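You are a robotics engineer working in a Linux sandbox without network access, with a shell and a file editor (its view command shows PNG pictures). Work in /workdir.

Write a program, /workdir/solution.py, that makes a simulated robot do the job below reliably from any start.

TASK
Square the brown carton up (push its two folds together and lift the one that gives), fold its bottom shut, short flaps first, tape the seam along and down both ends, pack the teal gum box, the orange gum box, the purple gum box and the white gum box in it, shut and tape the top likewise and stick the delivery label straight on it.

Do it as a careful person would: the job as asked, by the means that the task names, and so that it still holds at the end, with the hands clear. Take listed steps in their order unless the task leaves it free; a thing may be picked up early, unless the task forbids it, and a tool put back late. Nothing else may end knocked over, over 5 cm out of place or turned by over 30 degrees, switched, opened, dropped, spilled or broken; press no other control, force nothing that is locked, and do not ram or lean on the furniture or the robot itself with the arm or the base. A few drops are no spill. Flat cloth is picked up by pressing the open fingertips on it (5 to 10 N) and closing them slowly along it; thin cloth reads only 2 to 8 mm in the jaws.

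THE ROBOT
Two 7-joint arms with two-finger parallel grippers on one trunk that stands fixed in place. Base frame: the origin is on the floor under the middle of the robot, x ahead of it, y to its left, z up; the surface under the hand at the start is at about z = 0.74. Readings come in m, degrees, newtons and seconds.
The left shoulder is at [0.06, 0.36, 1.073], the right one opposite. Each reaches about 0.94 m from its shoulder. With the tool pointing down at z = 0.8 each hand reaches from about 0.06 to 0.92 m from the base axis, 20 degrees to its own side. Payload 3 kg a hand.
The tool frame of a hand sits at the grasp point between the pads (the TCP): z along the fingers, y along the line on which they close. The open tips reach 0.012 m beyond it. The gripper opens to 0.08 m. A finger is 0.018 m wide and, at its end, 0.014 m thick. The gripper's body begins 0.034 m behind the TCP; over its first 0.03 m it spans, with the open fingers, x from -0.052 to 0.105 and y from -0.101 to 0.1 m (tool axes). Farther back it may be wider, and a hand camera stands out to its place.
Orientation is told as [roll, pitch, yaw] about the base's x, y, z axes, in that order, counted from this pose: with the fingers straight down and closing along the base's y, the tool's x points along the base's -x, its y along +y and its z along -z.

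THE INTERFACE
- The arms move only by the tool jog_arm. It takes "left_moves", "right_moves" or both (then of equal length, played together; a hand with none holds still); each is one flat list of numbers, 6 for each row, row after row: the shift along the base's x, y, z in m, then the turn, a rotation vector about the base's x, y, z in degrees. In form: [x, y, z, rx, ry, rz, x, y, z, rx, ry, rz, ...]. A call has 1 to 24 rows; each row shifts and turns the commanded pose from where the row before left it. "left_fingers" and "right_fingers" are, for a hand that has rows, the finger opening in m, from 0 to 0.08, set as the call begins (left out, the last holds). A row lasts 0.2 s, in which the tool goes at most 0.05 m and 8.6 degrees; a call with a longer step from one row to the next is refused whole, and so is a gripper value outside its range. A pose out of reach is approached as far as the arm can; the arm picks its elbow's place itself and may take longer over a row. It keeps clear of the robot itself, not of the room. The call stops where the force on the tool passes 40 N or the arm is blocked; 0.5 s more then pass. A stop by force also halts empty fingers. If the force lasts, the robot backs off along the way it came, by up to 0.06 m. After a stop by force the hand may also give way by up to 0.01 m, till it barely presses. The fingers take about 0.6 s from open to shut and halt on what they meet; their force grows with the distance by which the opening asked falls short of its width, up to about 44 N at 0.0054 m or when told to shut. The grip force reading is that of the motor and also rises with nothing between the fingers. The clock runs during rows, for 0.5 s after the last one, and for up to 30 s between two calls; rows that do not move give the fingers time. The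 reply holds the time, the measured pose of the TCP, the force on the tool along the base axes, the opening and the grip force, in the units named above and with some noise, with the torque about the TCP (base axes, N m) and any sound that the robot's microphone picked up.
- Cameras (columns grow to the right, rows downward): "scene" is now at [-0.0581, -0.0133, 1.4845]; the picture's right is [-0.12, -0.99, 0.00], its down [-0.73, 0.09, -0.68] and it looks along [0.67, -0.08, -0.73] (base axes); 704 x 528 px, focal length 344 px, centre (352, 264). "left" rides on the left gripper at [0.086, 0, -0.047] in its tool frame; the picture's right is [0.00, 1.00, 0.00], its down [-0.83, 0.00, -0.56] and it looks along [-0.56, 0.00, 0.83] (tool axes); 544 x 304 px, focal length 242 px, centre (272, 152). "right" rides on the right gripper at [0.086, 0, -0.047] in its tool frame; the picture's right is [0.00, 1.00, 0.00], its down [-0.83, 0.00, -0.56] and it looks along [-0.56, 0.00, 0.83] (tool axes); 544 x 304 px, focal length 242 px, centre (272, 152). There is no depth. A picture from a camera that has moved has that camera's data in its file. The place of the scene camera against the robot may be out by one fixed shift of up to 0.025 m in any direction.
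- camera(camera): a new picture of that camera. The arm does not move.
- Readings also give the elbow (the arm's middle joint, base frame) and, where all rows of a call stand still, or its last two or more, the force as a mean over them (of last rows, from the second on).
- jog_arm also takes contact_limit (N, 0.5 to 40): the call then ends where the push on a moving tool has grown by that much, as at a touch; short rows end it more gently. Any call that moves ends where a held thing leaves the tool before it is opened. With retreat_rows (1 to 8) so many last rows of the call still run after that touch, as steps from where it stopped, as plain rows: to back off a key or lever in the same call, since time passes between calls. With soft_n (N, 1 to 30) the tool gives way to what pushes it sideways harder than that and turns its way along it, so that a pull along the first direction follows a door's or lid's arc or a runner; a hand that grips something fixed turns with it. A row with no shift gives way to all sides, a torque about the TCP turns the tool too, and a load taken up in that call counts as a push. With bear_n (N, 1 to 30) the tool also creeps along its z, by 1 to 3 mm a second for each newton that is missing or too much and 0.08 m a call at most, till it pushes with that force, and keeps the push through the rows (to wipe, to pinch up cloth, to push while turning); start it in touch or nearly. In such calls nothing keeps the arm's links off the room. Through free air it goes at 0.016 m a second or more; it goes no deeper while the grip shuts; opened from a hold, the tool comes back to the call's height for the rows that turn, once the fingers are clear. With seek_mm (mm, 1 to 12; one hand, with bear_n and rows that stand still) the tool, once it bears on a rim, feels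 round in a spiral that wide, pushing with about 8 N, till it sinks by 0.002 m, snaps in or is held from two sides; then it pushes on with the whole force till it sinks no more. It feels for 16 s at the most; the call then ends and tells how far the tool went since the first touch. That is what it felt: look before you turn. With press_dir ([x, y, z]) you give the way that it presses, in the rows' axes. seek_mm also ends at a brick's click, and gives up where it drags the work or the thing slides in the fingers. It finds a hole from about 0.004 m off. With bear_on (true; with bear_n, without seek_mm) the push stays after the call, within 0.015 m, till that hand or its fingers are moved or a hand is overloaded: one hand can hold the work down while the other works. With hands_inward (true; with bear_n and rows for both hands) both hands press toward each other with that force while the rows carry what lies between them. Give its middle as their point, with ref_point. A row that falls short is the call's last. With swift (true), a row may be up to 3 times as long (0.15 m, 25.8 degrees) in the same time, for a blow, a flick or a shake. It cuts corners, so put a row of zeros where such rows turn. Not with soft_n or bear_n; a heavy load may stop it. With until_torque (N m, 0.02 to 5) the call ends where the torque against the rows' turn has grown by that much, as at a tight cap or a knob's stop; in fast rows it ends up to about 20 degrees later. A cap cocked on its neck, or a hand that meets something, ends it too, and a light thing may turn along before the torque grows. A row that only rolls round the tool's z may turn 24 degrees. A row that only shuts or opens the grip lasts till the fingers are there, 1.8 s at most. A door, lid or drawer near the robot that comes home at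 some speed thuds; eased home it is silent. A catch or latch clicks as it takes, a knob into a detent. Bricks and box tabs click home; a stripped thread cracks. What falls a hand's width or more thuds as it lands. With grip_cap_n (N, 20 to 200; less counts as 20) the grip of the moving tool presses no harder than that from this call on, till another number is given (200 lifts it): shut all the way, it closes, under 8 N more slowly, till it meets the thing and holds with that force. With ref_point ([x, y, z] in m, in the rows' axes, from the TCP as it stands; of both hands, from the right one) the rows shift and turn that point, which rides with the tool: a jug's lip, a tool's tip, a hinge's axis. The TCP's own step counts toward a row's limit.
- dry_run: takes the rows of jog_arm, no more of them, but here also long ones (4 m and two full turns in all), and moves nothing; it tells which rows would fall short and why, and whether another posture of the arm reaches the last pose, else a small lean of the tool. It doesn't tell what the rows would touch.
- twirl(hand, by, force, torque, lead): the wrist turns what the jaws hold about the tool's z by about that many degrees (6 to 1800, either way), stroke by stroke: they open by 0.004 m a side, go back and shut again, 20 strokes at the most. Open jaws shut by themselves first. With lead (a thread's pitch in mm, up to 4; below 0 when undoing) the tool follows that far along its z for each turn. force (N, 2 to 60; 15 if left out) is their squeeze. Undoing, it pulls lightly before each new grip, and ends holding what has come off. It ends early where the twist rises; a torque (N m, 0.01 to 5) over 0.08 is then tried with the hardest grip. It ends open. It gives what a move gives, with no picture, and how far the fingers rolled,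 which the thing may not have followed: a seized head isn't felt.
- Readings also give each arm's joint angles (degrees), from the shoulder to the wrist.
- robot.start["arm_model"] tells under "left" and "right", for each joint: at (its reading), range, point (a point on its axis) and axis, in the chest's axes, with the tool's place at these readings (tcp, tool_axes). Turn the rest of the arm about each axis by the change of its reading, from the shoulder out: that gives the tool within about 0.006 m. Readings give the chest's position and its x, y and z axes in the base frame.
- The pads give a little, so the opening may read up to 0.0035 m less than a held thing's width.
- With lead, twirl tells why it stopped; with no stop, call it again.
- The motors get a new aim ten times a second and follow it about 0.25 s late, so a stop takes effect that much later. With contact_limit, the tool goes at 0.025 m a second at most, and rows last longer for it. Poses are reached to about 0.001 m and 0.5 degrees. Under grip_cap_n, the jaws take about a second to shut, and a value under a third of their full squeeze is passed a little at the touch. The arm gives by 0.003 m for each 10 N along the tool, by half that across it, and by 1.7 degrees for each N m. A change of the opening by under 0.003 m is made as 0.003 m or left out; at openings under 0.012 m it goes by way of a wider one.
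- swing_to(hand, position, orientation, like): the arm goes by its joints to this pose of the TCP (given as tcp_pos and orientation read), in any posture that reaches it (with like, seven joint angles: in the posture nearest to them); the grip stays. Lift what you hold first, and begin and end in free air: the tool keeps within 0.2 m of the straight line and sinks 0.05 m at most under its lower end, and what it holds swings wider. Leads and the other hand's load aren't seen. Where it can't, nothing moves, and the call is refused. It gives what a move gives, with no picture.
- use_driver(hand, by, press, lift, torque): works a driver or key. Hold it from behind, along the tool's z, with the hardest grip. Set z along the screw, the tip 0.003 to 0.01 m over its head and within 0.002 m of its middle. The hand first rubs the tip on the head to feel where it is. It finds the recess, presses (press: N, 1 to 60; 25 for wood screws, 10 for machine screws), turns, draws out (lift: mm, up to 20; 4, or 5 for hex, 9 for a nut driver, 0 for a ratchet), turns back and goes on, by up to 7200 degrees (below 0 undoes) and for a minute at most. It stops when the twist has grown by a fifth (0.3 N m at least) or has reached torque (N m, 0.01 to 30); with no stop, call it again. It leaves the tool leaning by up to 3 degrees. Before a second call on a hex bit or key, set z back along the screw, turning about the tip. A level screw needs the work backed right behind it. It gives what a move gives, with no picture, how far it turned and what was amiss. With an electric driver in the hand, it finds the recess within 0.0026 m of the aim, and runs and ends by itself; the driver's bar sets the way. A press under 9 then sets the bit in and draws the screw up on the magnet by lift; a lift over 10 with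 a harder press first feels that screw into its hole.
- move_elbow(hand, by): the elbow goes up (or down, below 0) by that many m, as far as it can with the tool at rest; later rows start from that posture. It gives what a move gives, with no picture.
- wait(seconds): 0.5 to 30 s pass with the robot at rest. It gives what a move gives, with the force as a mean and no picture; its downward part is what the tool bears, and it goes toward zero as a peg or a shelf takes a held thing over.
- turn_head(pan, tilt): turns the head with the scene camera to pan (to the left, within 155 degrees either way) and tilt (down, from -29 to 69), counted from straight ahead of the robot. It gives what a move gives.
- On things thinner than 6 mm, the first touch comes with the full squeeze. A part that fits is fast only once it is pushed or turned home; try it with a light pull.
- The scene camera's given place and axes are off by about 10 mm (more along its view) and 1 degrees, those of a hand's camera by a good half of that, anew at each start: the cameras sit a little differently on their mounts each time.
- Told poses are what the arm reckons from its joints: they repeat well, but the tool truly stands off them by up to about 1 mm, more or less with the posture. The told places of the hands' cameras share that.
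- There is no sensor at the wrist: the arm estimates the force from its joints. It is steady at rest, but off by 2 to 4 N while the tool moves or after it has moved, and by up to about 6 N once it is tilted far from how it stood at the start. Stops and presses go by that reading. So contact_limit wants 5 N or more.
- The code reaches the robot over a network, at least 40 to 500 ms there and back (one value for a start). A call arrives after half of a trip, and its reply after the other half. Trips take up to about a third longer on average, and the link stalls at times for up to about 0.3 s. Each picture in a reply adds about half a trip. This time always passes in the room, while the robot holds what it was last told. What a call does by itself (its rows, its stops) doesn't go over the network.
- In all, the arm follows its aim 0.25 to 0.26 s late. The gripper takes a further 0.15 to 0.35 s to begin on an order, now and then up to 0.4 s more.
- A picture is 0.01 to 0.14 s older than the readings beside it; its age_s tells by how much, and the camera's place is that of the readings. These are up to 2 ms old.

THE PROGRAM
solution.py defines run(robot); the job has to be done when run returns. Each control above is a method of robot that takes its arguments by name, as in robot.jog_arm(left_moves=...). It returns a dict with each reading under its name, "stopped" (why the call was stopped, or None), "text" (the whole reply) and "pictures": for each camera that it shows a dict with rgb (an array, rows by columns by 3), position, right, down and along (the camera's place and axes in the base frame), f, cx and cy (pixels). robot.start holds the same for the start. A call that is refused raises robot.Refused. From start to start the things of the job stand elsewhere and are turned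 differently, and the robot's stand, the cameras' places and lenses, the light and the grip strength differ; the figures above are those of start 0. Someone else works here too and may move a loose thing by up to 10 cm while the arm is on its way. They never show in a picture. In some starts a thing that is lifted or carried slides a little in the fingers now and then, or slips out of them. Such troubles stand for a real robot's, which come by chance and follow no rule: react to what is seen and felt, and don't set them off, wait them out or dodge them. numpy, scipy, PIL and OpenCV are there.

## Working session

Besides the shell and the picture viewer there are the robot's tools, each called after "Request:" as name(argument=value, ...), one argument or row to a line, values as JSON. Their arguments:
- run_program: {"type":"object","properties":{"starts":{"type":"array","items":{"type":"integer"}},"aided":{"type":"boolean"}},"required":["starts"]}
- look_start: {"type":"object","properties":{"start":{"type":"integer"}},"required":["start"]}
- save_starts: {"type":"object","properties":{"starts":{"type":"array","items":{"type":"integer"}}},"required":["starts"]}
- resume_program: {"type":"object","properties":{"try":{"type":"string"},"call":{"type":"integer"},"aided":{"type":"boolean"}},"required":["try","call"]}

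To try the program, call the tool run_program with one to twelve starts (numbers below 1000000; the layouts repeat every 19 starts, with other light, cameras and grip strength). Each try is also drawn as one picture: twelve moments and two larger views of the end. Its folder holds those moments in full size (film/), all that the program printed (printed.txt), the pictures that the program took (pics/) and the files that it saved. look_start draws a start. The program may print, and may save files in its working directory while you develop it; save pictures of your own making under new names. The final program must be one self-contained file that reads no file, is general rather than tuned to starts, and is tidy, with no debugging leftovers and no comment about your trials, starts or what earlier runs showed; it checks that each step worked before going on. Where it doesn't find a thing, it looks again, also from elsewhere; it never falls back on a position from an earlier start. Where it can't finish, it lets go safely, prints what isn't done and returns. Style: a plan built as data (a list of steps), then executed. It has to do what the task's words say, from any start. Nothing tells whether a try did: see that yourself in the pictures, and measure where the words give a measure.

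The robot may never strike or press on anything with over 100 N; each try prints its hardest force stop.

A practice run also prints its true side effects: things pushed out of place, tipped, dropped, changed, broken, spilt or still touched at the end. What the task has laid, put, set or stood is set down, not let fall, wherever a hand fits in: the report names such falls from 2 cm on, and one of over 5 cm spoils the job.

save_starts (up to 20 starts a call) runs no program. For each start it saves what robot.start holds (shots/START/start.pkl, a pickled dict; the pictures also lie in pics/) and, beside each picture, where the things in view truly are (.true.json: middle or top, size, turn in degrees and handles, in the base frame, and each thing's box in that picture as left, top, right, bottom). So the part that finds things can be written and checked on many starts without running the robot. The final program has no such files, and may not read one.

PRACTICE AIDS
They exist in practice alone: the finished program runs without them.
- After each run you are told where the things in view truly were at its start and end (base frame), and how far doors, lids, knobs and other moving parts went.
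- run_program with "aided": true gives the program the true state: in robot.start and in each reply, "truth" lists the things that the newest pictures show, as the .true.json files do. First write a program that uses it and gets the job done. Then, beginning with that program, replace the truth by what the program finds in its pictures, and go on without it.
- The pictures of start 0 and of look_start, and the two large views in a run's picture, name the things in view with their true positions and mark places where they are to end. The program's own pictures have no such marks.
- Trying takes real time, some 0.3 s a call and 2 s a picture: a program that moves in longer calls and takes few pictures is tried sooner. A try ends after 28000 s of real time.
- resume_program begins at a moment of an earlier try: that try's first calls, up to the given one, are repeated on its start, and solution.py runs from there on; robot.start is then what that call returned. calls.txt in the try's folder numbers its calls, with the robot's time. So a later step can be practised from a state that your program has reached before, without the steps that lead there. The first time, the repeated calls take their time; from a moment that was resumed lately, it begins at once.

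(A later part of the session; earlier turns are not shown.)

```bash
cd /workdir; ls; ls dev; ls -d */ | head; wc -l solution.py src/*
```

```text
__pycache__
dev
pics
runs
shots
solution.py
src
src_v1
src_v2
start0
v
G
L
S
a.py
base.py
build.py
c1.py
c2.py
c3.py
c4.py
c5.py
c6.py
c7.py
c8.py
c9.py
cal.pkl
cutpatch.py
dbg.py
e1.py
e10.py
e11.py
e12.py
e2.py
e3.py
e4.py
e5.py
e6.py
e7.py
e8.py
e9.py
e_tmp.py
ed.py
fake.py
final_a.py.txt
g1.py
g10.py
g11.py
g12.py
g2.py
g3.py
g4.py
g5.py
g6.py
g7.py
g8.py
g9.py
geo.py
kin.py
lay.py
mont.py
o1.py
o2.py
o2.py.tmp
o3.py
o4.py
o5.py
off.py
q1.py
q10.py
q11.py
q2.py
q3.py
q4.py
q5.py
q6.py
q7.py
q8.py
q9.py
r10.py
r11.py
r12.py
r13.py
r14.py
r15.py
r16.py
r17.py
r18.py
r19.py
r20.py
r21.py
r22.py
r23.py
r24.py
r25.py
r26.py
r27.py
r28.py
r29.py
r8.py
r9.py
s1.py
s2.py
s3.py
s4.py
s5.py
s6.py
sv.py
t1.py
t2.py
t3.py
t4.py
t5.py
t6.py
t7.py
t8.py
vv.py
x1.py
x10.py
x11.py
x12.py
x3.py
x4.py
x5.py
x6.py
x7.py
x8.py
x9.py
__pycache__/
dev/
pics/
runs/
shots/
src/
src_v1/
src_v2/
start0/
v/
  1743 solution.py
   135 src/p0_head.py
   219 src/p1_view.py
   215 src/p2_models.py
   204 src/p3_rig.py
   344 src/p4_job.py
   564 src/p5_steps.py
    62 src/p6_plan.py
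  3486 total
```

```bash
cd /workdir; ls runs | tail -30; ls runs/062_start54 runs/062_start54/film; cat runs/062_start54/printed.txt; cat runs/062_start55/printed.txt
```

```text
058_start23
059_start23
059_start30
060_start21
060_start26
060_start36
060_start38
060_start39
060_start40
060_start41
060_start42
060_start43
060_start44
060_start45
060_start46
061_start41
061_start42
061_start44
062_start47
062_start48
062_start49
062_start50
062_start51
062_start52
062_start53
062_start54
062_start55
062_start56
062_start57
062_start58
runs/062_start54:
calls.txt
film
film.png
pics
printed.txt
solution.py

runs/062_start54/film:
00_0s.png
01_82s.png
02_129s.png
03_200s.png
04_314s.png
05_488s.png
06_679s.png
07_937s.png
08_1157s.png
09_1427s.png
10_1669s.png
11_1976s.png
set the gum boxes aside: stopped in row 1 (left hand): the held thing left the tool; the commanded pose is now the measured one
tape the bottom: stopped in row 5 (right hand): the held thing left the tool; the commanded pose is now the measured one
put the tape gun back: stopped in row 7 (right hand): the force on the tool passed its limit at 40 N (the readings are from after the stop); the commanded pose is now the measured one
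put the tape gun back: stopped in row 5 (right hand): the force on the tool passed its limit at 46 N (the readings are from after the stop); the commanded pose is now the measured one
put the tape gun back: stopped in row 5 (right hand): the force on the tool passed its limit at 45 N (the readings are from after the stop); the commanded pose is now the measured one
put the tape gun back: stopped in row 7 (right hand): the force on the tool passed its limit at 40 N (the readings are from after the stop); the commanded pose is now the measured one
put the tape gun back: stopped in row 7 (right hand): the force on the tool passed its limit at 40 N (the readings are from after the stop); the commanded pose is now the measured one
put the tape gun back: stopped in row 7 (right hand): the force on the tool passed its limit at 40 N (the readings are from after the stop); the commanded pose is now the measured one
put the tape gun back: stopped in row 7 (right hand): the force on the tool passed its limit at 40 N (the readings are from after the stop); the commanded pose is now the measured one
put the tape gun back: stopped in row 5 (right hand): the force on the tool passed its limit at 49 N (the readings are from after the stop); the commanded pose is now the measured one
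pack the purple gum box: stopped in row 8 (left hand): the held thing left the tool; the commanded pose is now the measured one
pack the white gum box: the grip is not as wide as it should be
pack the white gum box: the white gum box was not where it should be
pack the white gum box: stopped in row 4 (left hand): the held thing left the tool; the commanded pose is now the measured one
tape the top: the hand felt nothing where the carton should be
tape the top: stopped in row 6 (right hand): the held thing left the tool; the commanded pose is now the measured one
Not done: put the tape gun back
tape the bottom: stopped in row 5 (right hand): the held thing left the tool; the commanded pose is now the measured one
put the tape gun back: stopped in row 5 (right hand): the force on the tool passed its limit at 44 N (the readings are from after the stop); the commanded pose is now the measured one
put the tape gun back: stopped in row 4 (right hand): the force on the tool passed its limit at 45 N (the readings are from after the stop); the commanded pose is now the measured one
put the tape gun back: stopped in row 4 (right hand): the force on the tool passed its limit at 47 N (the readings are from after the stop); the commanded pose is now the measured one
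put the tape gun back: stopped in row 5 (right hand): the force on the tool passed its limit at 42 N (the readings are from after the stop); the commanded pose is now the measured one
put the tape gun back: stopped in row 4 (right hand): the force on the tool passed its limit at 43 N (the readings are from after the stop); the commanded pose is now the measured one
put the tape gun back: stopped in row 7 (right hand): the force on the tool passed its limit at 40 N (the readings are from after the stop); the commanded pose is now the measured one
put the tape gun back: stopped in row 8 (right hand): the held thing left the tool; the commanded pose is now the measured one
The carton is packed, taped and labelled.
```

```bash
cd /workdir; cat src/p5_steps.py
```

```text
# ---------------------------------------------------------------- moving the carton

def carton_is(job, stage, *earlier, place=None):
    """Whether the carton is at this stage rather than at an earlier one, and near a place if one is given."""
    return job.sight(stage, *earlier) == stage and (place is None or close_to(job.carton, place, 0.02, 6))


def drag(job, spot, twist, goal):
    """Press the open fingers on a spot of the carton and slide it to `goal`."""
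    start = job.carton
    change = vec(*(goal - start)[:2], wrap(goal[2] - start[2]))
    twist += 180 * (abs(wrap(start[2] + change[2] / 2 + twist - 58)) > 90)
    places = [start + change * (f, f, max(0, 2 * f - 1)) for f in np.arange(13) / 12]
    job.rig.slide('right', [at(placed(spot, place), down(place[2] + twist)) for place in places], 12, 0.08)
    job.carton = goal


def centre_flat(job):
    drag(job, vec(0.0625, 0, 0.009), 90, OPENING_PLACE)


def square_up(job):
    """Squeeze the two folds together, lift the right one and lead it past the upright, as the creases spring back."""
    rig = job.rig
    middle, along, _ = bearings(job.carton)
    start = max(2, AJAR.get(job.stage, 0) - 7)

    def left(x, z, tilt=32):
        return at(middle + along * x + Z * z, lean(-along, tilt), x=-0.009)

    def right(angle, bite, out=0.0, up=0.0):
        """The right fingertips `bite` within the arc that the fold runs on."""
        fold = along * (0.093 + out) + Z * (0.0046 + up) + (0.125 - bite) * (along * cos(angle) + Z * sin(angle))
        return at(middle + fold, lean(along, 15), x=-0.009)

    def both(angles, out=0.0, up=0.0):
        heights, tilts, bites = (np.interp(angles, (40, 50, 60, 70), values) for values in (
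            (0.0054, 0.0078, 0.0096, 0.011), (12, 20, 27, 32), (0.003, 0.002, 0.002, 0.002)))
        return {'left': [left(-0.089 - out, height + up, tilt) for height, tilt in zip(heights, tilts)],
                'right': [right(angle, bite, out - 0.001, up) for angle, bite in zip(angles, bites)]}

    rig.fly({hand: path[0] for hand, path in both([start], 0.021, 0.145).items()}, 0.05)
    if job.stage in AJAR:       # press its top down to a known height, at which the stiff creases keep it
        stroke = (start + 12, 0.03), (start + 12, 0), (start, 0.002), (start, 0.03)
        rig.move({'right': [right(angle, 0, -0.02, up) for angle, up in stroke]}, 0.008)
    rig.move(both([start], 0.021, 0.033))
    rig.move(both([start], 0.021), 0.005)
    rig.move(both([start]), 0.004)
    for angles, step in (((8, 14, 20), 0.005), ((30, 40, 50, 60, 70), 0.008)):
        if start < angles[-1]:
            rig.move(both([angle for angle in angles if angle > start]), step)
    rig.move({'right': [right(76, 0.004), right(82, 0.007)]}, 0.008)
    if rig.support('right') < 7:
        rig.move({'right': [right(angle, 0) for angle in (70, 55, 40)]}, 0.008)
        raise Trouble('the fold has slipped off the fingertips')
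    rig.move({'left': [left(-0.102, 0.016), left(-0.125, 0.06), left(-0.22, 0.1)]}, 0.02)
    rig.move({'right': [right(angle, np.interp(angle, (90, 130), (0.006, 0.002)))
                        for angle in (90, 100, 110, 120, 128, 134)]}, 0.008, rest=2)
    rig.dwell(6)
    rig.move({'right': [right(angle, 0.002) for angle in range(130, 85, -10)]}, 0.008, rest=2)
    rig.move({'right': right(90, -0.05)}, 0.01)
    rig.move({'left': left(-0.22, 0.25), 'right': right(90, -0.12)})


def roll_over(rig, axis, half, start, goal, yaw, tilt, first=0, lift=0.0, roll=90):
    """Hug two opposite walls at the point `start`, roll the carton about axis and set that point at `goal`.

    The wrists lean out by `tilt`, with the cameras on the inner side for a roll and else on the outer side.
    """
    squeeze, camera = -0.004, -1 if roll else 1

    def hands(gap, done, height=0.0):
        turn = rot(Z, yaw * done) @ rot(axis, roll * done - first)
        return each(lambda side: turned(
            at(start + axis * side * (half + gap), lean(axis * side * camera, tilt * camera), x=-0.009 * camera),
            start, turn, start + (goal - start) * done + Z * height))

    rig.fly(hands(0.04, 0, 0.12), 0.04)
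    rig.move(hands(0.025, 0), 0.02)
    rig.move(hands(squeeze, 0), 0.005, rest=2)
    swing = [hands(squeeze, f, 0.015 + lift * sin(180 * f)) for f in np.arange(13) / 12]
    rig.move({hand: [poses[hand] for poses in swing] for hand in HANDS}, 0.02, 8)
    rig.move(hands(squeeze, 1), 0.005, rest=2)
    rig.move(hands(0.026, 1), 0.01)
    rig.move(hands(0.046, 1, 0.1))
    back = rot(rot(Z, yaw) @ axis, first - roll)
    rig.move({hand: (point + Z * 0.04, back @ axes) for hand, (point, axes) in rig.aim.items()})


def stand_up(job):
    """Roll the squared carton onto its top flaps, so that its bottom is up."""
    middle, along, _ = bearings(job.carton)
    yaw = wrap(OPENING_PLACE[2] - job.carton[2])
    job.carton = OPENING_PLACE
    roll_over(job.rig, -along, 0.099, middle + Z * 0.0665, on_table(*OPENING_PLACE[:2]) + Z * 0.1115, yaw, 60, 35, 0.03)


def turn_lengthwise(job):
    """Carry the carton by a long flap to the work place, with its seam pointing away from the robot."""
    rig = job.rig
    start = vec(*job.carton[:2], wrap(job.carton[2] - 45, 180) + 45)

    def pose(place, height=0.0):
        return placed(vec(0, HALF_WIDTH, ON_LEGS + 0.045 + height), place), frame(-Z, heading(place[2]))

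    rig.fly({'left': pose(start, 0.08), 'right': ASIDE['right']}, 0.04)
    rig.move({'left': pose(start)}, 0.01)
    rig.grip('left', 0.0)
    job.carton = job.work
    rig.move({'left': pose(start, 0.02)}, 0.01)
    rig.move({'left': flight('left', pose(start, 0.02), pose(job.work, 0.02))})
    rig.move({'left': pose(job.work)}, 0.006, rest=2)
    rig.grip('left', 0.04)
    rig.rise(['left'], 0.08)


def tip_over(job, grip, goal, first, lift):
    """Roll the carton away from the robot onto the work place; grip and goal are (ahead, up) from its middle."""
    start = vec(*job.carton[:2], wrap(job.carton[2], 180))
    job.carton = job.work
    roll_over(job.rig, heading(start[2] + 90), 0.0665, placed(vec(grip[0], 0, grip[1]), start),
              placed(vec(goal[0], 0, goal[1]), job.work), job.work[2] - start[2], 64, first, lift)


def centre_carton(job, height):
    """Hug the upright carton by the walls that face the arms and bring it back to the work place."""
    for _ in range(2):
        if not close_to(job.carton, job.work, 0.025, 7):
            grip, yaw = Z * (height - 0.03), wrap(job.carton[2], 180)
            start = placed(grip, job.carton)
            if abs(yaw) > 50:
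                job.carton, axis, half = vec(0.5, 0, 40 * np.sign(yaw)), heading(yaw) * np.sign(yaw), 0.099
            else:
                job.carton, axis, half = job.work, heading(yaw + 90), 0.0665
            roll_over(job.rig, axis, half, start, placed(grip, job.carton), job.carton[2] - yaw, 15, roll=0)
            job.sight(job.stage)


# ---------------------------------------------------------------- flaps

def flap_point(place, out, reach, crease, angle, radius, off):
    """A point `radius` from the crease of a flap that is folded in by `angle`, and `off` outside it."""
    return (on_table(*place[:2]) + out * reach + Z * crease + radius * (Z * cos(angle) - out * sin(angle))
            + off * (out * cos(angle) + Z * sin(angle)))


def fold_short(job, height, ends, cameras, sway, angle):
    """Push both short flaps in with the inner fingers and hold them there, so that they stay down."""
    rig = job.rig

    def pose(side, angle, gap=0.0):
        out, camera = ends * side, cameras[side]
        tilt = np.interp(angle, (135, 153), (12, 0))
        axes = rot(np.cross(camera, Z), sway) @ frame(-Z * cos(tilt) - out * sin(tilt), camera)
        radius = np.interp(angle, (15, 75, 90, 153), (0.045, 0.038, 0.024, 0.03))
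        point = flap_point(job.carton, out, HALF_LENGTH + gap, height - BOARD, angle, radius, 0.002)
        return at(point, axes, y=-np.sign(axes[:, 1] @ out) * (0.054 if angle < 78 else 0.04))

    angles = [*range(0, angle - 4, 15), angle]
    rig.fly(each(lambda side: raised(pose(side, 0, 0.025), 0.06)), 0.08)
    rig.move(each(lambda side: pose(side, 0, 0.025)), 0.015)
    rig.move(each(lambda side: [pose(side, a) for a in angles]), 0.008, rest=2)
    rig.dwell(7)
    rig.move(each(lambda side: [pose(side, a) for a in angles[-2:4:-1]]), 0.006)
    rig.move(each(lambda side: raised(pose(side, 60), 0.03)), 0.01)
    rig.rise(HANDS, 0.07)


def fold_bottom_short(job):
    left_end = heading(wrap(job.carton[2] - 90, 180) + 90)
    near_side = np.cross(Z, left_end)
    fold_short(job, ON_LEGS, left_end, {1: near_side, -1: near_side}, 14, 153)


def fold_top_short(job):
    _, along, across = bearings(job.carton)
    fold_short(job, UPRIGHT, along, {1: across, -1: -across}, 0, 106)


def long_flap_pose(place, height, side, angle, gap=0.0):
    """A hand that bears from outside on the long flap on its side, which is folded in by `angle`."""
    out = heading(place[2] + 90) * side
    tilt = np.interp(angle, (-75, 0), (65, 40))
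    radius = np.interp(angle, (15, 45, 60, 75), (0.045, 0.042, 0.03, 0.028))
    point = flap_point(place, out, HALF_WIDTH + gap, height, angle, radius, 0.002)
    return at(point, lean(out, tilt), x=-0.009 if angle < 90 - tilt else 0.009)


def release_long(rig, pose):
    rig.dwell(7)
    rig.move(each(lambda side: [pose(side, 75), pose(side, 60), pose(side, 40, 0.01)]), 0.008)
    rig.rise(HANDS, 0.1)


def fold_bottom_long(job):
    rig, pose = job.rig, partial(long_flap_pose, job.carton, ON_LEGS)
    rig.fly(each(lambda side: raised(pose(side, 0, 0.04), 0.09)), 0.05)
    rig.move(each(lambda side: pose(side, 0, 0.02)), 0.015)
    rig.move(each(lambda side: [pose(side, angle) for angle in (*range(0, 80, 15), 92)]), 0.008, rest=2)
    release_long(rig, pose)


def fold_top_long(job):
    """The left hand holds the short flaps down until the right long flap lies on them, then folds its own."""
    rig, pose = job.rig, partial(long_flap_pose, job.carton, UPRIGHT)
    middle, _, across = bearings(job.carton)
    hold = at(middle + across * 0.04 + Z * UPRIGHT, lean(across, 5))
    angles = (*range(-75, 80, 15), 96)
    rig.fly({'right': raised(pose(-1, -75, 0.05), 0.12)}, 0.06)
    rig.fly({'left': raised(hold, 0.1)}, 0.08)
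    rig.move({'left': raised(hold, 0.045), 'right': pose(-1, -75, 0.05)}, 0.02)
    rig.move({'right': pose(-1, -75)}, 0.015)
    rig.move({'left': raised(hold, -0.006)}, 0.008, rest=2)
    rig.move({'right': [pose(-1, angle) for angle in angles]}, 0.008, rest=2)
    rig.move({'left': raised(hold, 0.1)})
    rig.fly({'left': raised(pose(1, -75, 0.05), 0.12)}, 0.06)
    rig.move({'left': [pose(1, -75, 0.05), pose(1, -75)]}, 0.02)
    rig.move({'left': [pose(1, angle) for angle in angles]}, 0.008, rest=2)
    release_long(rig, pose)


def spread_flaps(job):
    """Bend the long flaps outwards, to make room for the hand."""
    rig = job.rig

    def pose(side, angle, gap=0.0):
        out = heading(job.carton[2] + 90) * side
        return at(flap_point(job.carton, out, HALF_WIDTH, UPRIGHT, -angle, 0.045, -0.002 - gap), lean(out, 22), x=0.009)

    rig.fly(each(lambda side: raised(pose(side, 0, 0.016), 0.07)), 0.05)
    rig.move(each(lambda side: pose(side, 0, 0.016)), 0.015)
    rig.move(each(lambda side: [pose(side, angle) for angle in (*range(0, 95, 15), 100)]), 0.008, rest=2)
    rig.dwell(5)
    rig.move(each(lambda side: [pose(side, angle) for angle in (80, 60, 40)]), 0.01)
    rig.rise(HANDS, 0.1)


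# ---------------------------------------------------------------- tape

GRIP = 0.012                                        # along the gun, as near to its head as the fingers fit
ROLLER = (GUN_ROLLER - X * GRIP) * (-1, 1, 1)       # in the frame of the hand that holds the gun
TURNING_PLACE = vec(0.51, -0.25, -60)


def gun_grasp(place, grip=GRIP, turn=0):
    return placed(vec(grip, 0, GUN_SIZE[2] / 2), place), down(place[2] + turn)


def gun_from_above(job, place, upside_down=False, turn=0):
    """The exact place of the gun, or None if it does not lie about there and that way up."""
    job.rig.fly({'right': at_height(gun_grasp(place, 0.12 if turn else 0, turn), CRUISE), 'left': HOME['left']}, 0.06)
    match, place, _ = fit_gun([job.rig.look('right')], place, upside_down, 0.02)
    return place if match > 0.6 else None


def turn_gun_over(rig):
    """Pass the gun to the left hand, which takes it from its other side and lays it down."""
    giver = vec(0.55, -0.3, TABLE + 0.32), frame(Y, Z)
    taker = giver[0] - Z * 0.025, frame(-Y, Z)
    rig.rise(['right'], 0.2)
    rig.fly({'right': giver})
    rig.fly({'left': drawn_back(taker, 0.08)}, 0.06)
    rig.move({'left': taker}, 0.01, rest=1)
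    rig.grip('left', 0.0)
    if not rig.holds('left', HANDLE):
        raise Trouble('the left hand has not got the gun')
    rig.grip('right', 0.06)
    rig.move({'right': drawn_back(giver, 0.1)}, 0.02)
    rig.fly({'right': (vec(0.4, -0.62, 1.12), down(0))})
    rig.fly({'left': raised(gun_grasp(TURNING_PLACE, 0), 0.2)})
    set_down(rig, 'left', gun_grasp(TURNING_PLACE, 0), HANDLE, 0.06)
    rig.climb('left')


def carry_gun(job, place, pose, goal):
    """Carry the gun low if its way is clear, and else over everything."""
    outline = (placed(patch((-0.11, 0.2), (-0.08, 0.08), 0), place) - pose[0]) @ pose[1]
    low_way = flight('right', raised(pose, 0.05), raised(goal, 0.05))[:-1]
    room = min(room_around(job, outline @ axes.T + point, job.obstacles()) for point, axes in low_way)
    height = 0.05 if room > 0 else 0.27
    job.rig.move({'right': raised(pose, height)}, 0.03)
    job.rig.fly({'right': raised(goal, height)})
    set_down(job.rig, 'right', goal, HANDLE, 0.06)
    job.rig.climb('right')


def shift_gun(job, place, upside_down):
    """Bring the gun a step nearer to lying in its place, the right side up."""
    goal, grip = (TURNING_PLACE, -0.025) if upside_down else (job.gun_home, GRIP)
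    turns = [turn for turn in (0, 180)
             if all(within_reach('right', gun_grasp(spot, grip, turn)) for spot in (place, goal))
             and clearance(job, gun_grasp(place, grip, turn), 0.06, job.obstacles()) > 0.006]
    if not turns:
        roll = placed(GUN_ROLL * (1, -1 if upside_down else 1, 1), place)
        way = bearing(on_table(0.5, -0.35) - roll)
        draw_out(job, vec(*roll[:2], 0), (0.03, 0.03, GUN_SIZE[2]), job.obstacles(), (way - 30, way, way + 30))
        return
    place = gun_from_above(job, place, upside_down, turns[0])
    if place is not None:
        pose = raised(gun_grasp(place, grip, turns[0]), -0.004 * upside_down)
        descend_and_grip(job.rig, 'right', pose, HANDLE)
        if upside_down and not turns[0]:
            turn_gun_over(job.rig)
        else:
            carry_gun(job, place, pose, gun_grasp(goal, grip, turns[0]))


def lay_gun_flat(job, middle, way):
    """Take the gun as it stands or leans, and set it down aslant on the open bench, so that it sinks on a side."""
    rig, yaw, handle_up = job.rig, bearing(way), way[2] < -0.3
    grip = middle - way * 0.03 * handle_up - Z * 0.006
    grip[2] = max(grip[2], TABLE + 0.022)
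    poses = {turn: (grip, rot(heading(yaw + 90), 15 if handle_up else -25) @ down(yaw + turn)) for turn in (0, 180)}
    turns = [turn for turn, pose in poses.items() if within_reach('right', pose)]
    if not turns:
        draw_out(job, vec(*middle[:2], 0), (0.02, 0.02, middle[2] - TABLE + 0.01), job.obstacles())
        return
    turn = max(turns, key=lambda turn: min(clearance(job, poses[turn], 0.08, job.obstacles()), 0.01))
    point, axes = gun_grasp(TURNING_PLACE, 0, turn)
    aslant = point + Z * 0.025, rot(heading(TURNING_PLACE[2]), -40) @ axes
    rig.hover('right', raised(poses[turn], 0.1), 0.08)
    descend_and_grip(rig, 'right', poses[turn])
    rig.rise(['right'], 0.24, 0.02)
    rig.fly({'right': raised(aslant, 0.26)})
    rig.move({'right': raised(aslant, 0.15)}, 0.02)
    rig.move({'right': aslant}, 0.005, touch=8)
    rig.grip('right', 0.08)
    rig.move({'right': drawn_back(rig.aim['right'], 0.12)}, 0.015)
    rig.climb('right')


def recover_gun(job):
    """Look for the gun and move it, until it lies in its place."""
    for _ in range(8):
        for views in job.scan():
            found = find_gun(views)
            if found:
                break
        job.rig.go_home()
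        if found is None:
            lay_gun_flat(job, *job.seek('tape gun', find_handle, views))
        elif found[1] or not close_to(found[0], job.gun_home, 0.02, 10):
            shift_gun(job, *found)
        else:
            job.gun_away = False
            return
    raise Trouble('the tape gun is not back in its place')


def gun_rising(job, place, grip=GRIP):
    """The poses that raise the gun from a place, with its nose on the bench; held level, it sags in the fingers."""
    nose, path = placed(GUN_NOSE, place), []
    for f in np.arange(13) / 12:
        yaw = wrap(job.work[2] - 90 - place[2]) * f
        turn = rot(Z, yaw) @ rot(heading(place[2] + 90), 75 * f ** 1.5)
        path.append(turned(gun_grasp(place, grip), nose, turn, nose + (on_table(0.58, -0.38) - nose) * sin(90 * f)))
    return path


def take_gun(job):
    place = gun_from_above(job, job.gun_home)
    if place is None:
        job.gun_home, job.gun_away = job.seek('tape gun', find_gun)
        raise Trouble('the tape gun was not where it should be')
    descend_and_grip(job.rig, 'right', gun_grasp(place), HANDLE)
    job.gun_away = True
    job.rig.move({'right': gun_rising(job, place)}, 0.025)
    job.rig.rise(['right'], 0.06)


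def return_gun(job):
    """Stand the gun on its nose, which tells how far it has slid in the fingers, and lay it down in its place."""
    rig, upright = job.rig, gun_rising(job, job.gun_home)[-1]
    rig.move({'right': at_height(rig.aim['right'], 0.34)})
    rig.fly({'right': at_height(upright, 0.34)})
    rig.move({'right': upright}, 0.005, touch=8)
    slid = max(0, rig.aim['right'][0][2] - upright[0][2]) / sin(75)
    rig.move({'right': gun_rising(job, job.gun_home, GRIP - slid)[::-1]}, 0.02, rest=2)
    rig.grip('right', 0.06)
    rig.climb('right')
    job.gun_away = gun_from_above(job, job.gun_home) is None


def lay_tape(job, height):
    """Run the gun up the far end, along the seam and down the near end, and tip it there to cut.

    On the ends the handle pries the fingers apart. The hand wrings against that, the more the weaker its grip.
    """
    rig = job.rig
    middle, along, across = bearings(job.carton)
    top = middle + Z * (height + BOARD / 2)
    weak = np.interp(rig.reading['right_grasp_force'], (22, 36), (1, 0))

    def gun(s, z, tilt, wring=0.0):
        """The roller `s` from the middle towards the robot and `z` over the top, the handle leaning the same way."""
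        point, axes = at(top - along * s + Z * z, frame(across, rot(across, -tilt) @ Z), *ROLLER)
        return point, rot(across, -wring) @ axes

    def run_gun(points, step=0.006):
        rig.move({'right': [gun(*point) for point in points]}, step, 5, rest=2)

    def twist():
        return rig.torque('right') @ across

    near_hold = at(top - along * 0.07, lean(-along, 10), x=-0.009)
    side_hold = at(top + along * 0.045 + across * 0.048, lean(across, 30), x=-0.009)
    far_hold = at(top + along * 0.075, down(job.carton[2]))
    rig.fly({'left': raised(near_hold, 0.12)}, 0.058)
    rig.move({'left': raised(near_hold, 0.06)})
    rig.move({'left': raised(near_hold, -0.005)}, 0.006, rest=2)

    rig.fly({'right': shifted(gun(-0.1, -0.02, 10), -across * 0.24)}, tip=ROLLER)
    rig.move({'right': [shifted(gun(-0.135, -0.048, 10), -across * 0.12), gun(-0.135, -0.048, 10)]}, 0.03)
    wall = rig.feel('right', lambda s: gun(s, -0.048, 10), -0.12, -0.09, lambda: -twist(), 0.45, 140) + 0.0025
    run_gun([(wall, -0.048, 10, -0.5 - 1.5 * weak), (wall, -0.003, 10, -1.5 - 7.5 * weak),
             (wall - 0.002, -0.003, 10), (wall - 0.004, 0.026, 4), (wall + 0.016, 0.026, -4)])
    z = -rig.press('right', gun(wall + 0.016, 0, -4), -0.022, 0.01, 10, 0.003)
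    run_gun([(wall + 0.049, z, -4)])
    rig.move({'left': [raised(near_hold, 0.08), shifted(near_hold, Z * 0.08 + across * 0.17)]})
    run_gun([(wall + 0.134, z, 8)], 0.01)

    rig.fly({'left': raised(side_hold, 0.05)}, 0.06)
    rig.press('left', side_hold, -0.008, 0.02, 18, 0.008)
    run_gun([(wall + 0.199, z, 5)], 0.008)
    run_gun([(wall + 0.21, z, 5), (wall + 0.222, z - 0.006, 8)], 0.004)
    run_gun([(wall + 0.222, z - 0.012, tilt) for tilt in range(12, 48, 5)])
    rig.move({'left': [raised(side_hold, 0.04), raised(far_hold, 0.04)]})
    rig.press('left', far_hold, -0.006, 0.02, 20, 0.008)
    end = -rig.feel('right', lambda s: gun(-s, z - 0.02, 47), -wall - 0.22, -wall - 0.189, twist, 0.3, 100) - 0.003
    run_gun([(end, z - 0.02, 47, 1 + 5 * weak), (end, z - 0.06, 47, 2 + 14 * weak)])
    run_gun([(end, z - 0.06, 40, 1 + 14 * weak), (end + 0.0034, z - 0.06, 32, 14 * weak)])
    run_gun([(end + 0.025, z - 0.06, 34)])
    rig.move({'left': raised(far_hold, 0.08), 'right': shifted(gun(end + 0.03, -0.02, 25), -across * 0.125)})
    rig.fly({'left': HOME['left'], 'right': shifted(gun(0.0, -0.01, 10), -across * 0.24)})


def tape_seam(job, height):
    rig = job.rig
    if job.gun_away:
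        recover_gun(job)
        job.sight(job.stage)
    centre_carton(job, height)
    take_gun(job)
    try:
        lay_tape(job, height)
    except Trouble:
        if rig.holds('right'):
            rig.rise(HANDS, 0.15, 0.02)
            rig.fly({'left': HOME['left'], 'right': shifted(rig.aim['right'], -Y * 0.25)})
        raise
    finally:
        if rig.holds('right'):
            return_gun(job)


def is_taped(job, height, stage, earlier):
    """Whether the flaps lie flat, with tape along the seam and down both ends."""
    if not carton_is(job, stage, earlier):
        return False
    middle, along, across = bearings(job.carton)
    top, yaw = middle + Z * height, job.carton[2]
    job.rig.fly({'left': camera_pose(middle + along * 0.22 + across * 0.08 + Z * 0.37, top + along * 0.1, yaw - 150),
                 'right': camera_pose(top - along * 0.24 - across * 0.14 + Z * 0.18, top - along * 0.1, yaw + 45)})
    far, near = (job.rig.look(hand) for hand in HANDS)
    strip, down_the_end = (-0.01, 0.01), (height - 0.03, height - 0.012)
    parts = [(job.views + [far], patch((x, x + 0.04), strip, height)) for x in (-0.085, -0.02, 0.045)]
    parts += [([view], patch(x, strip, down_the_end)) for view, x in ((far, 0.1), (near, -0.1))]
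    return min(coverage(views, 'tape', placed(points, job.carton)) for views, points in parts) > 0.5


# ---------------------------------------------------------------- label

LID = UPRIGHT + BOARD / 2
ELBOW_OUT = [-31, 22, 66, 126, -104, 48, 28]     # keeps the left wrist bent while the fingers point ahead


def flat_hand(along, dip):
    """Tool axes with the fingers pointing along and `dip` downwards, one above the other."""
    return frame(along * cos(dip) - Z * sin(dip), np.cross(Z, along))


def label_station(job):
    return vec(0.52, min(-0.1, job.label[1] - 0.2), job.work[2])


def make_way(job):
    drag(job, Z * LID, 0, label_station(job))


def peel_label(job):
    rig = job.rig
    middle, along, _ = bearings(job.label)
    rig.fly({'right': ASIDE['right'],
             'left': camera_pose(middle - along * 0.2 + Z * 0.27, middle + Z * LABEL_HEIGHT, job.label[2])})
    job.label = job.seek('label', find_label, [rig.look('left')])
    middle, along, _ = bearings(job.label)
    hinge = middle + along * (LABEL_TAB - 0.04) + Z * LABEL_HEIGHT
    axes = flat_hand(along, 35)
    around = at(hinge - along * 0.012 + Z * 0.008, axes, y=0.01 * np.sign(axes[2, 1]))
    pinch = at(hinge, axes, z=0.026)
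    rig.fly({'left': HOME['left']})
    rig.swing('left', (vec(0.62, 0.08, 1.02), flat_hand(heading(10), 35)), ELBOW_OUT)
    rig.fly({'left': shifted(around, Z * 0.14 - along * 0.06)}, 0.02)
    rig.move({'left': shifted(around, -along * 0.04)}, 0.015)
    rig.move({'left': around}, 0.008, rest=2)
    rig.move({'left': pinch}, 0.003, jaws=0.0, rest=5)
    rig.move({'left': [shifted(pinch, Z * back / 2 - along * back) for back in (0.01, 0.03, 0.09)]}, 0.005)
    rig.rise(['left'], 0.12)


def label_spot(job):
    """The place for the label: on the top, beside the seam."""
    return vec(*placed(Y * 0.033, job.carton)[:2], job.carton[2])


def find_laid_label(job, views):
    place, match = label(LID).search(views, label_spot(job), 0.02, 10, 0.005)
    paper = placed(patch((-0.035, 0.035), (-0.02, 0.02), LID), place)
    return place if match > 0.6 and coverage(views, 'white', paper) > 0.6 else None


def lay_label(job):
    """Lay the label down far end first, let go of its tab and draw back."""
    rig, (middle, along, _) = job.rig, bearings(label_spot(job))

    def pose(slope, height=0.0, back=0.0):
        hinge = middle + along * 0.04 + LABEL_PANEL * (Z * sin(slope) - along * cos(slope))
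        return at(hinge + Z * (LID + height), flat_hand(along, 58 - 0.44 * slope), z=0.027 + back)

    rig.fly({'left': pose(45, 0.08)}, 0.0)
    rig.move({'left': pose(45, 0.01)}, 0.02)
    rig.move({'left': [pose(slope) for slope in (45, 35, 25, 15, 7)]}, 0.005, rest=4)
    rig.move({'left': pose(0, 0.001)}, 0.003, rest=4)
    rig.grip('left', 0.013)
    rig.move({'left': pose(0, 0.001, 0.02)}, 0.005)
    rig.move({'left': pose(0, 0.05, 0.05)}, 0.01, rest=1)


def press_label(rig, place):
    spots = [at(placed(vec(s, 0, LID), place), down(place[2])) for s in (0.01, 0.03, -0.01, -0.03)]
    rig.fly({'left': raised(spots[0], 0.06)}, 0.018)
    for spot in spots:
        rig.move({'left': raised(spot, 0.02)}, 0.015)
        rig.press('left', spot, -0.008, 0.015, 10)
        rig.move({'left': raised(spot, 0.02)}, 0.006)
    rig.rise(['left'], 0.15)


def stick_label(job):
    """Peel the label off, lay it on the carton, again if it has clung to a finger, and press it on."""
    peel_label(job)
    for _ in range(4):
        lay_label(job)
        place = find_laid_label(job, [job.rig.look('left')])
        if place is not None:
            press_label(job.rig, place)
            return
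    raise Trouble('the label has not stayed on the carton')


def is_labelled(job):
    job.sight('sealed')
    place = find_laid_label(job, job.views)
    return place is not None and close_to(place, label_spot(job), 0.02, 8)
```

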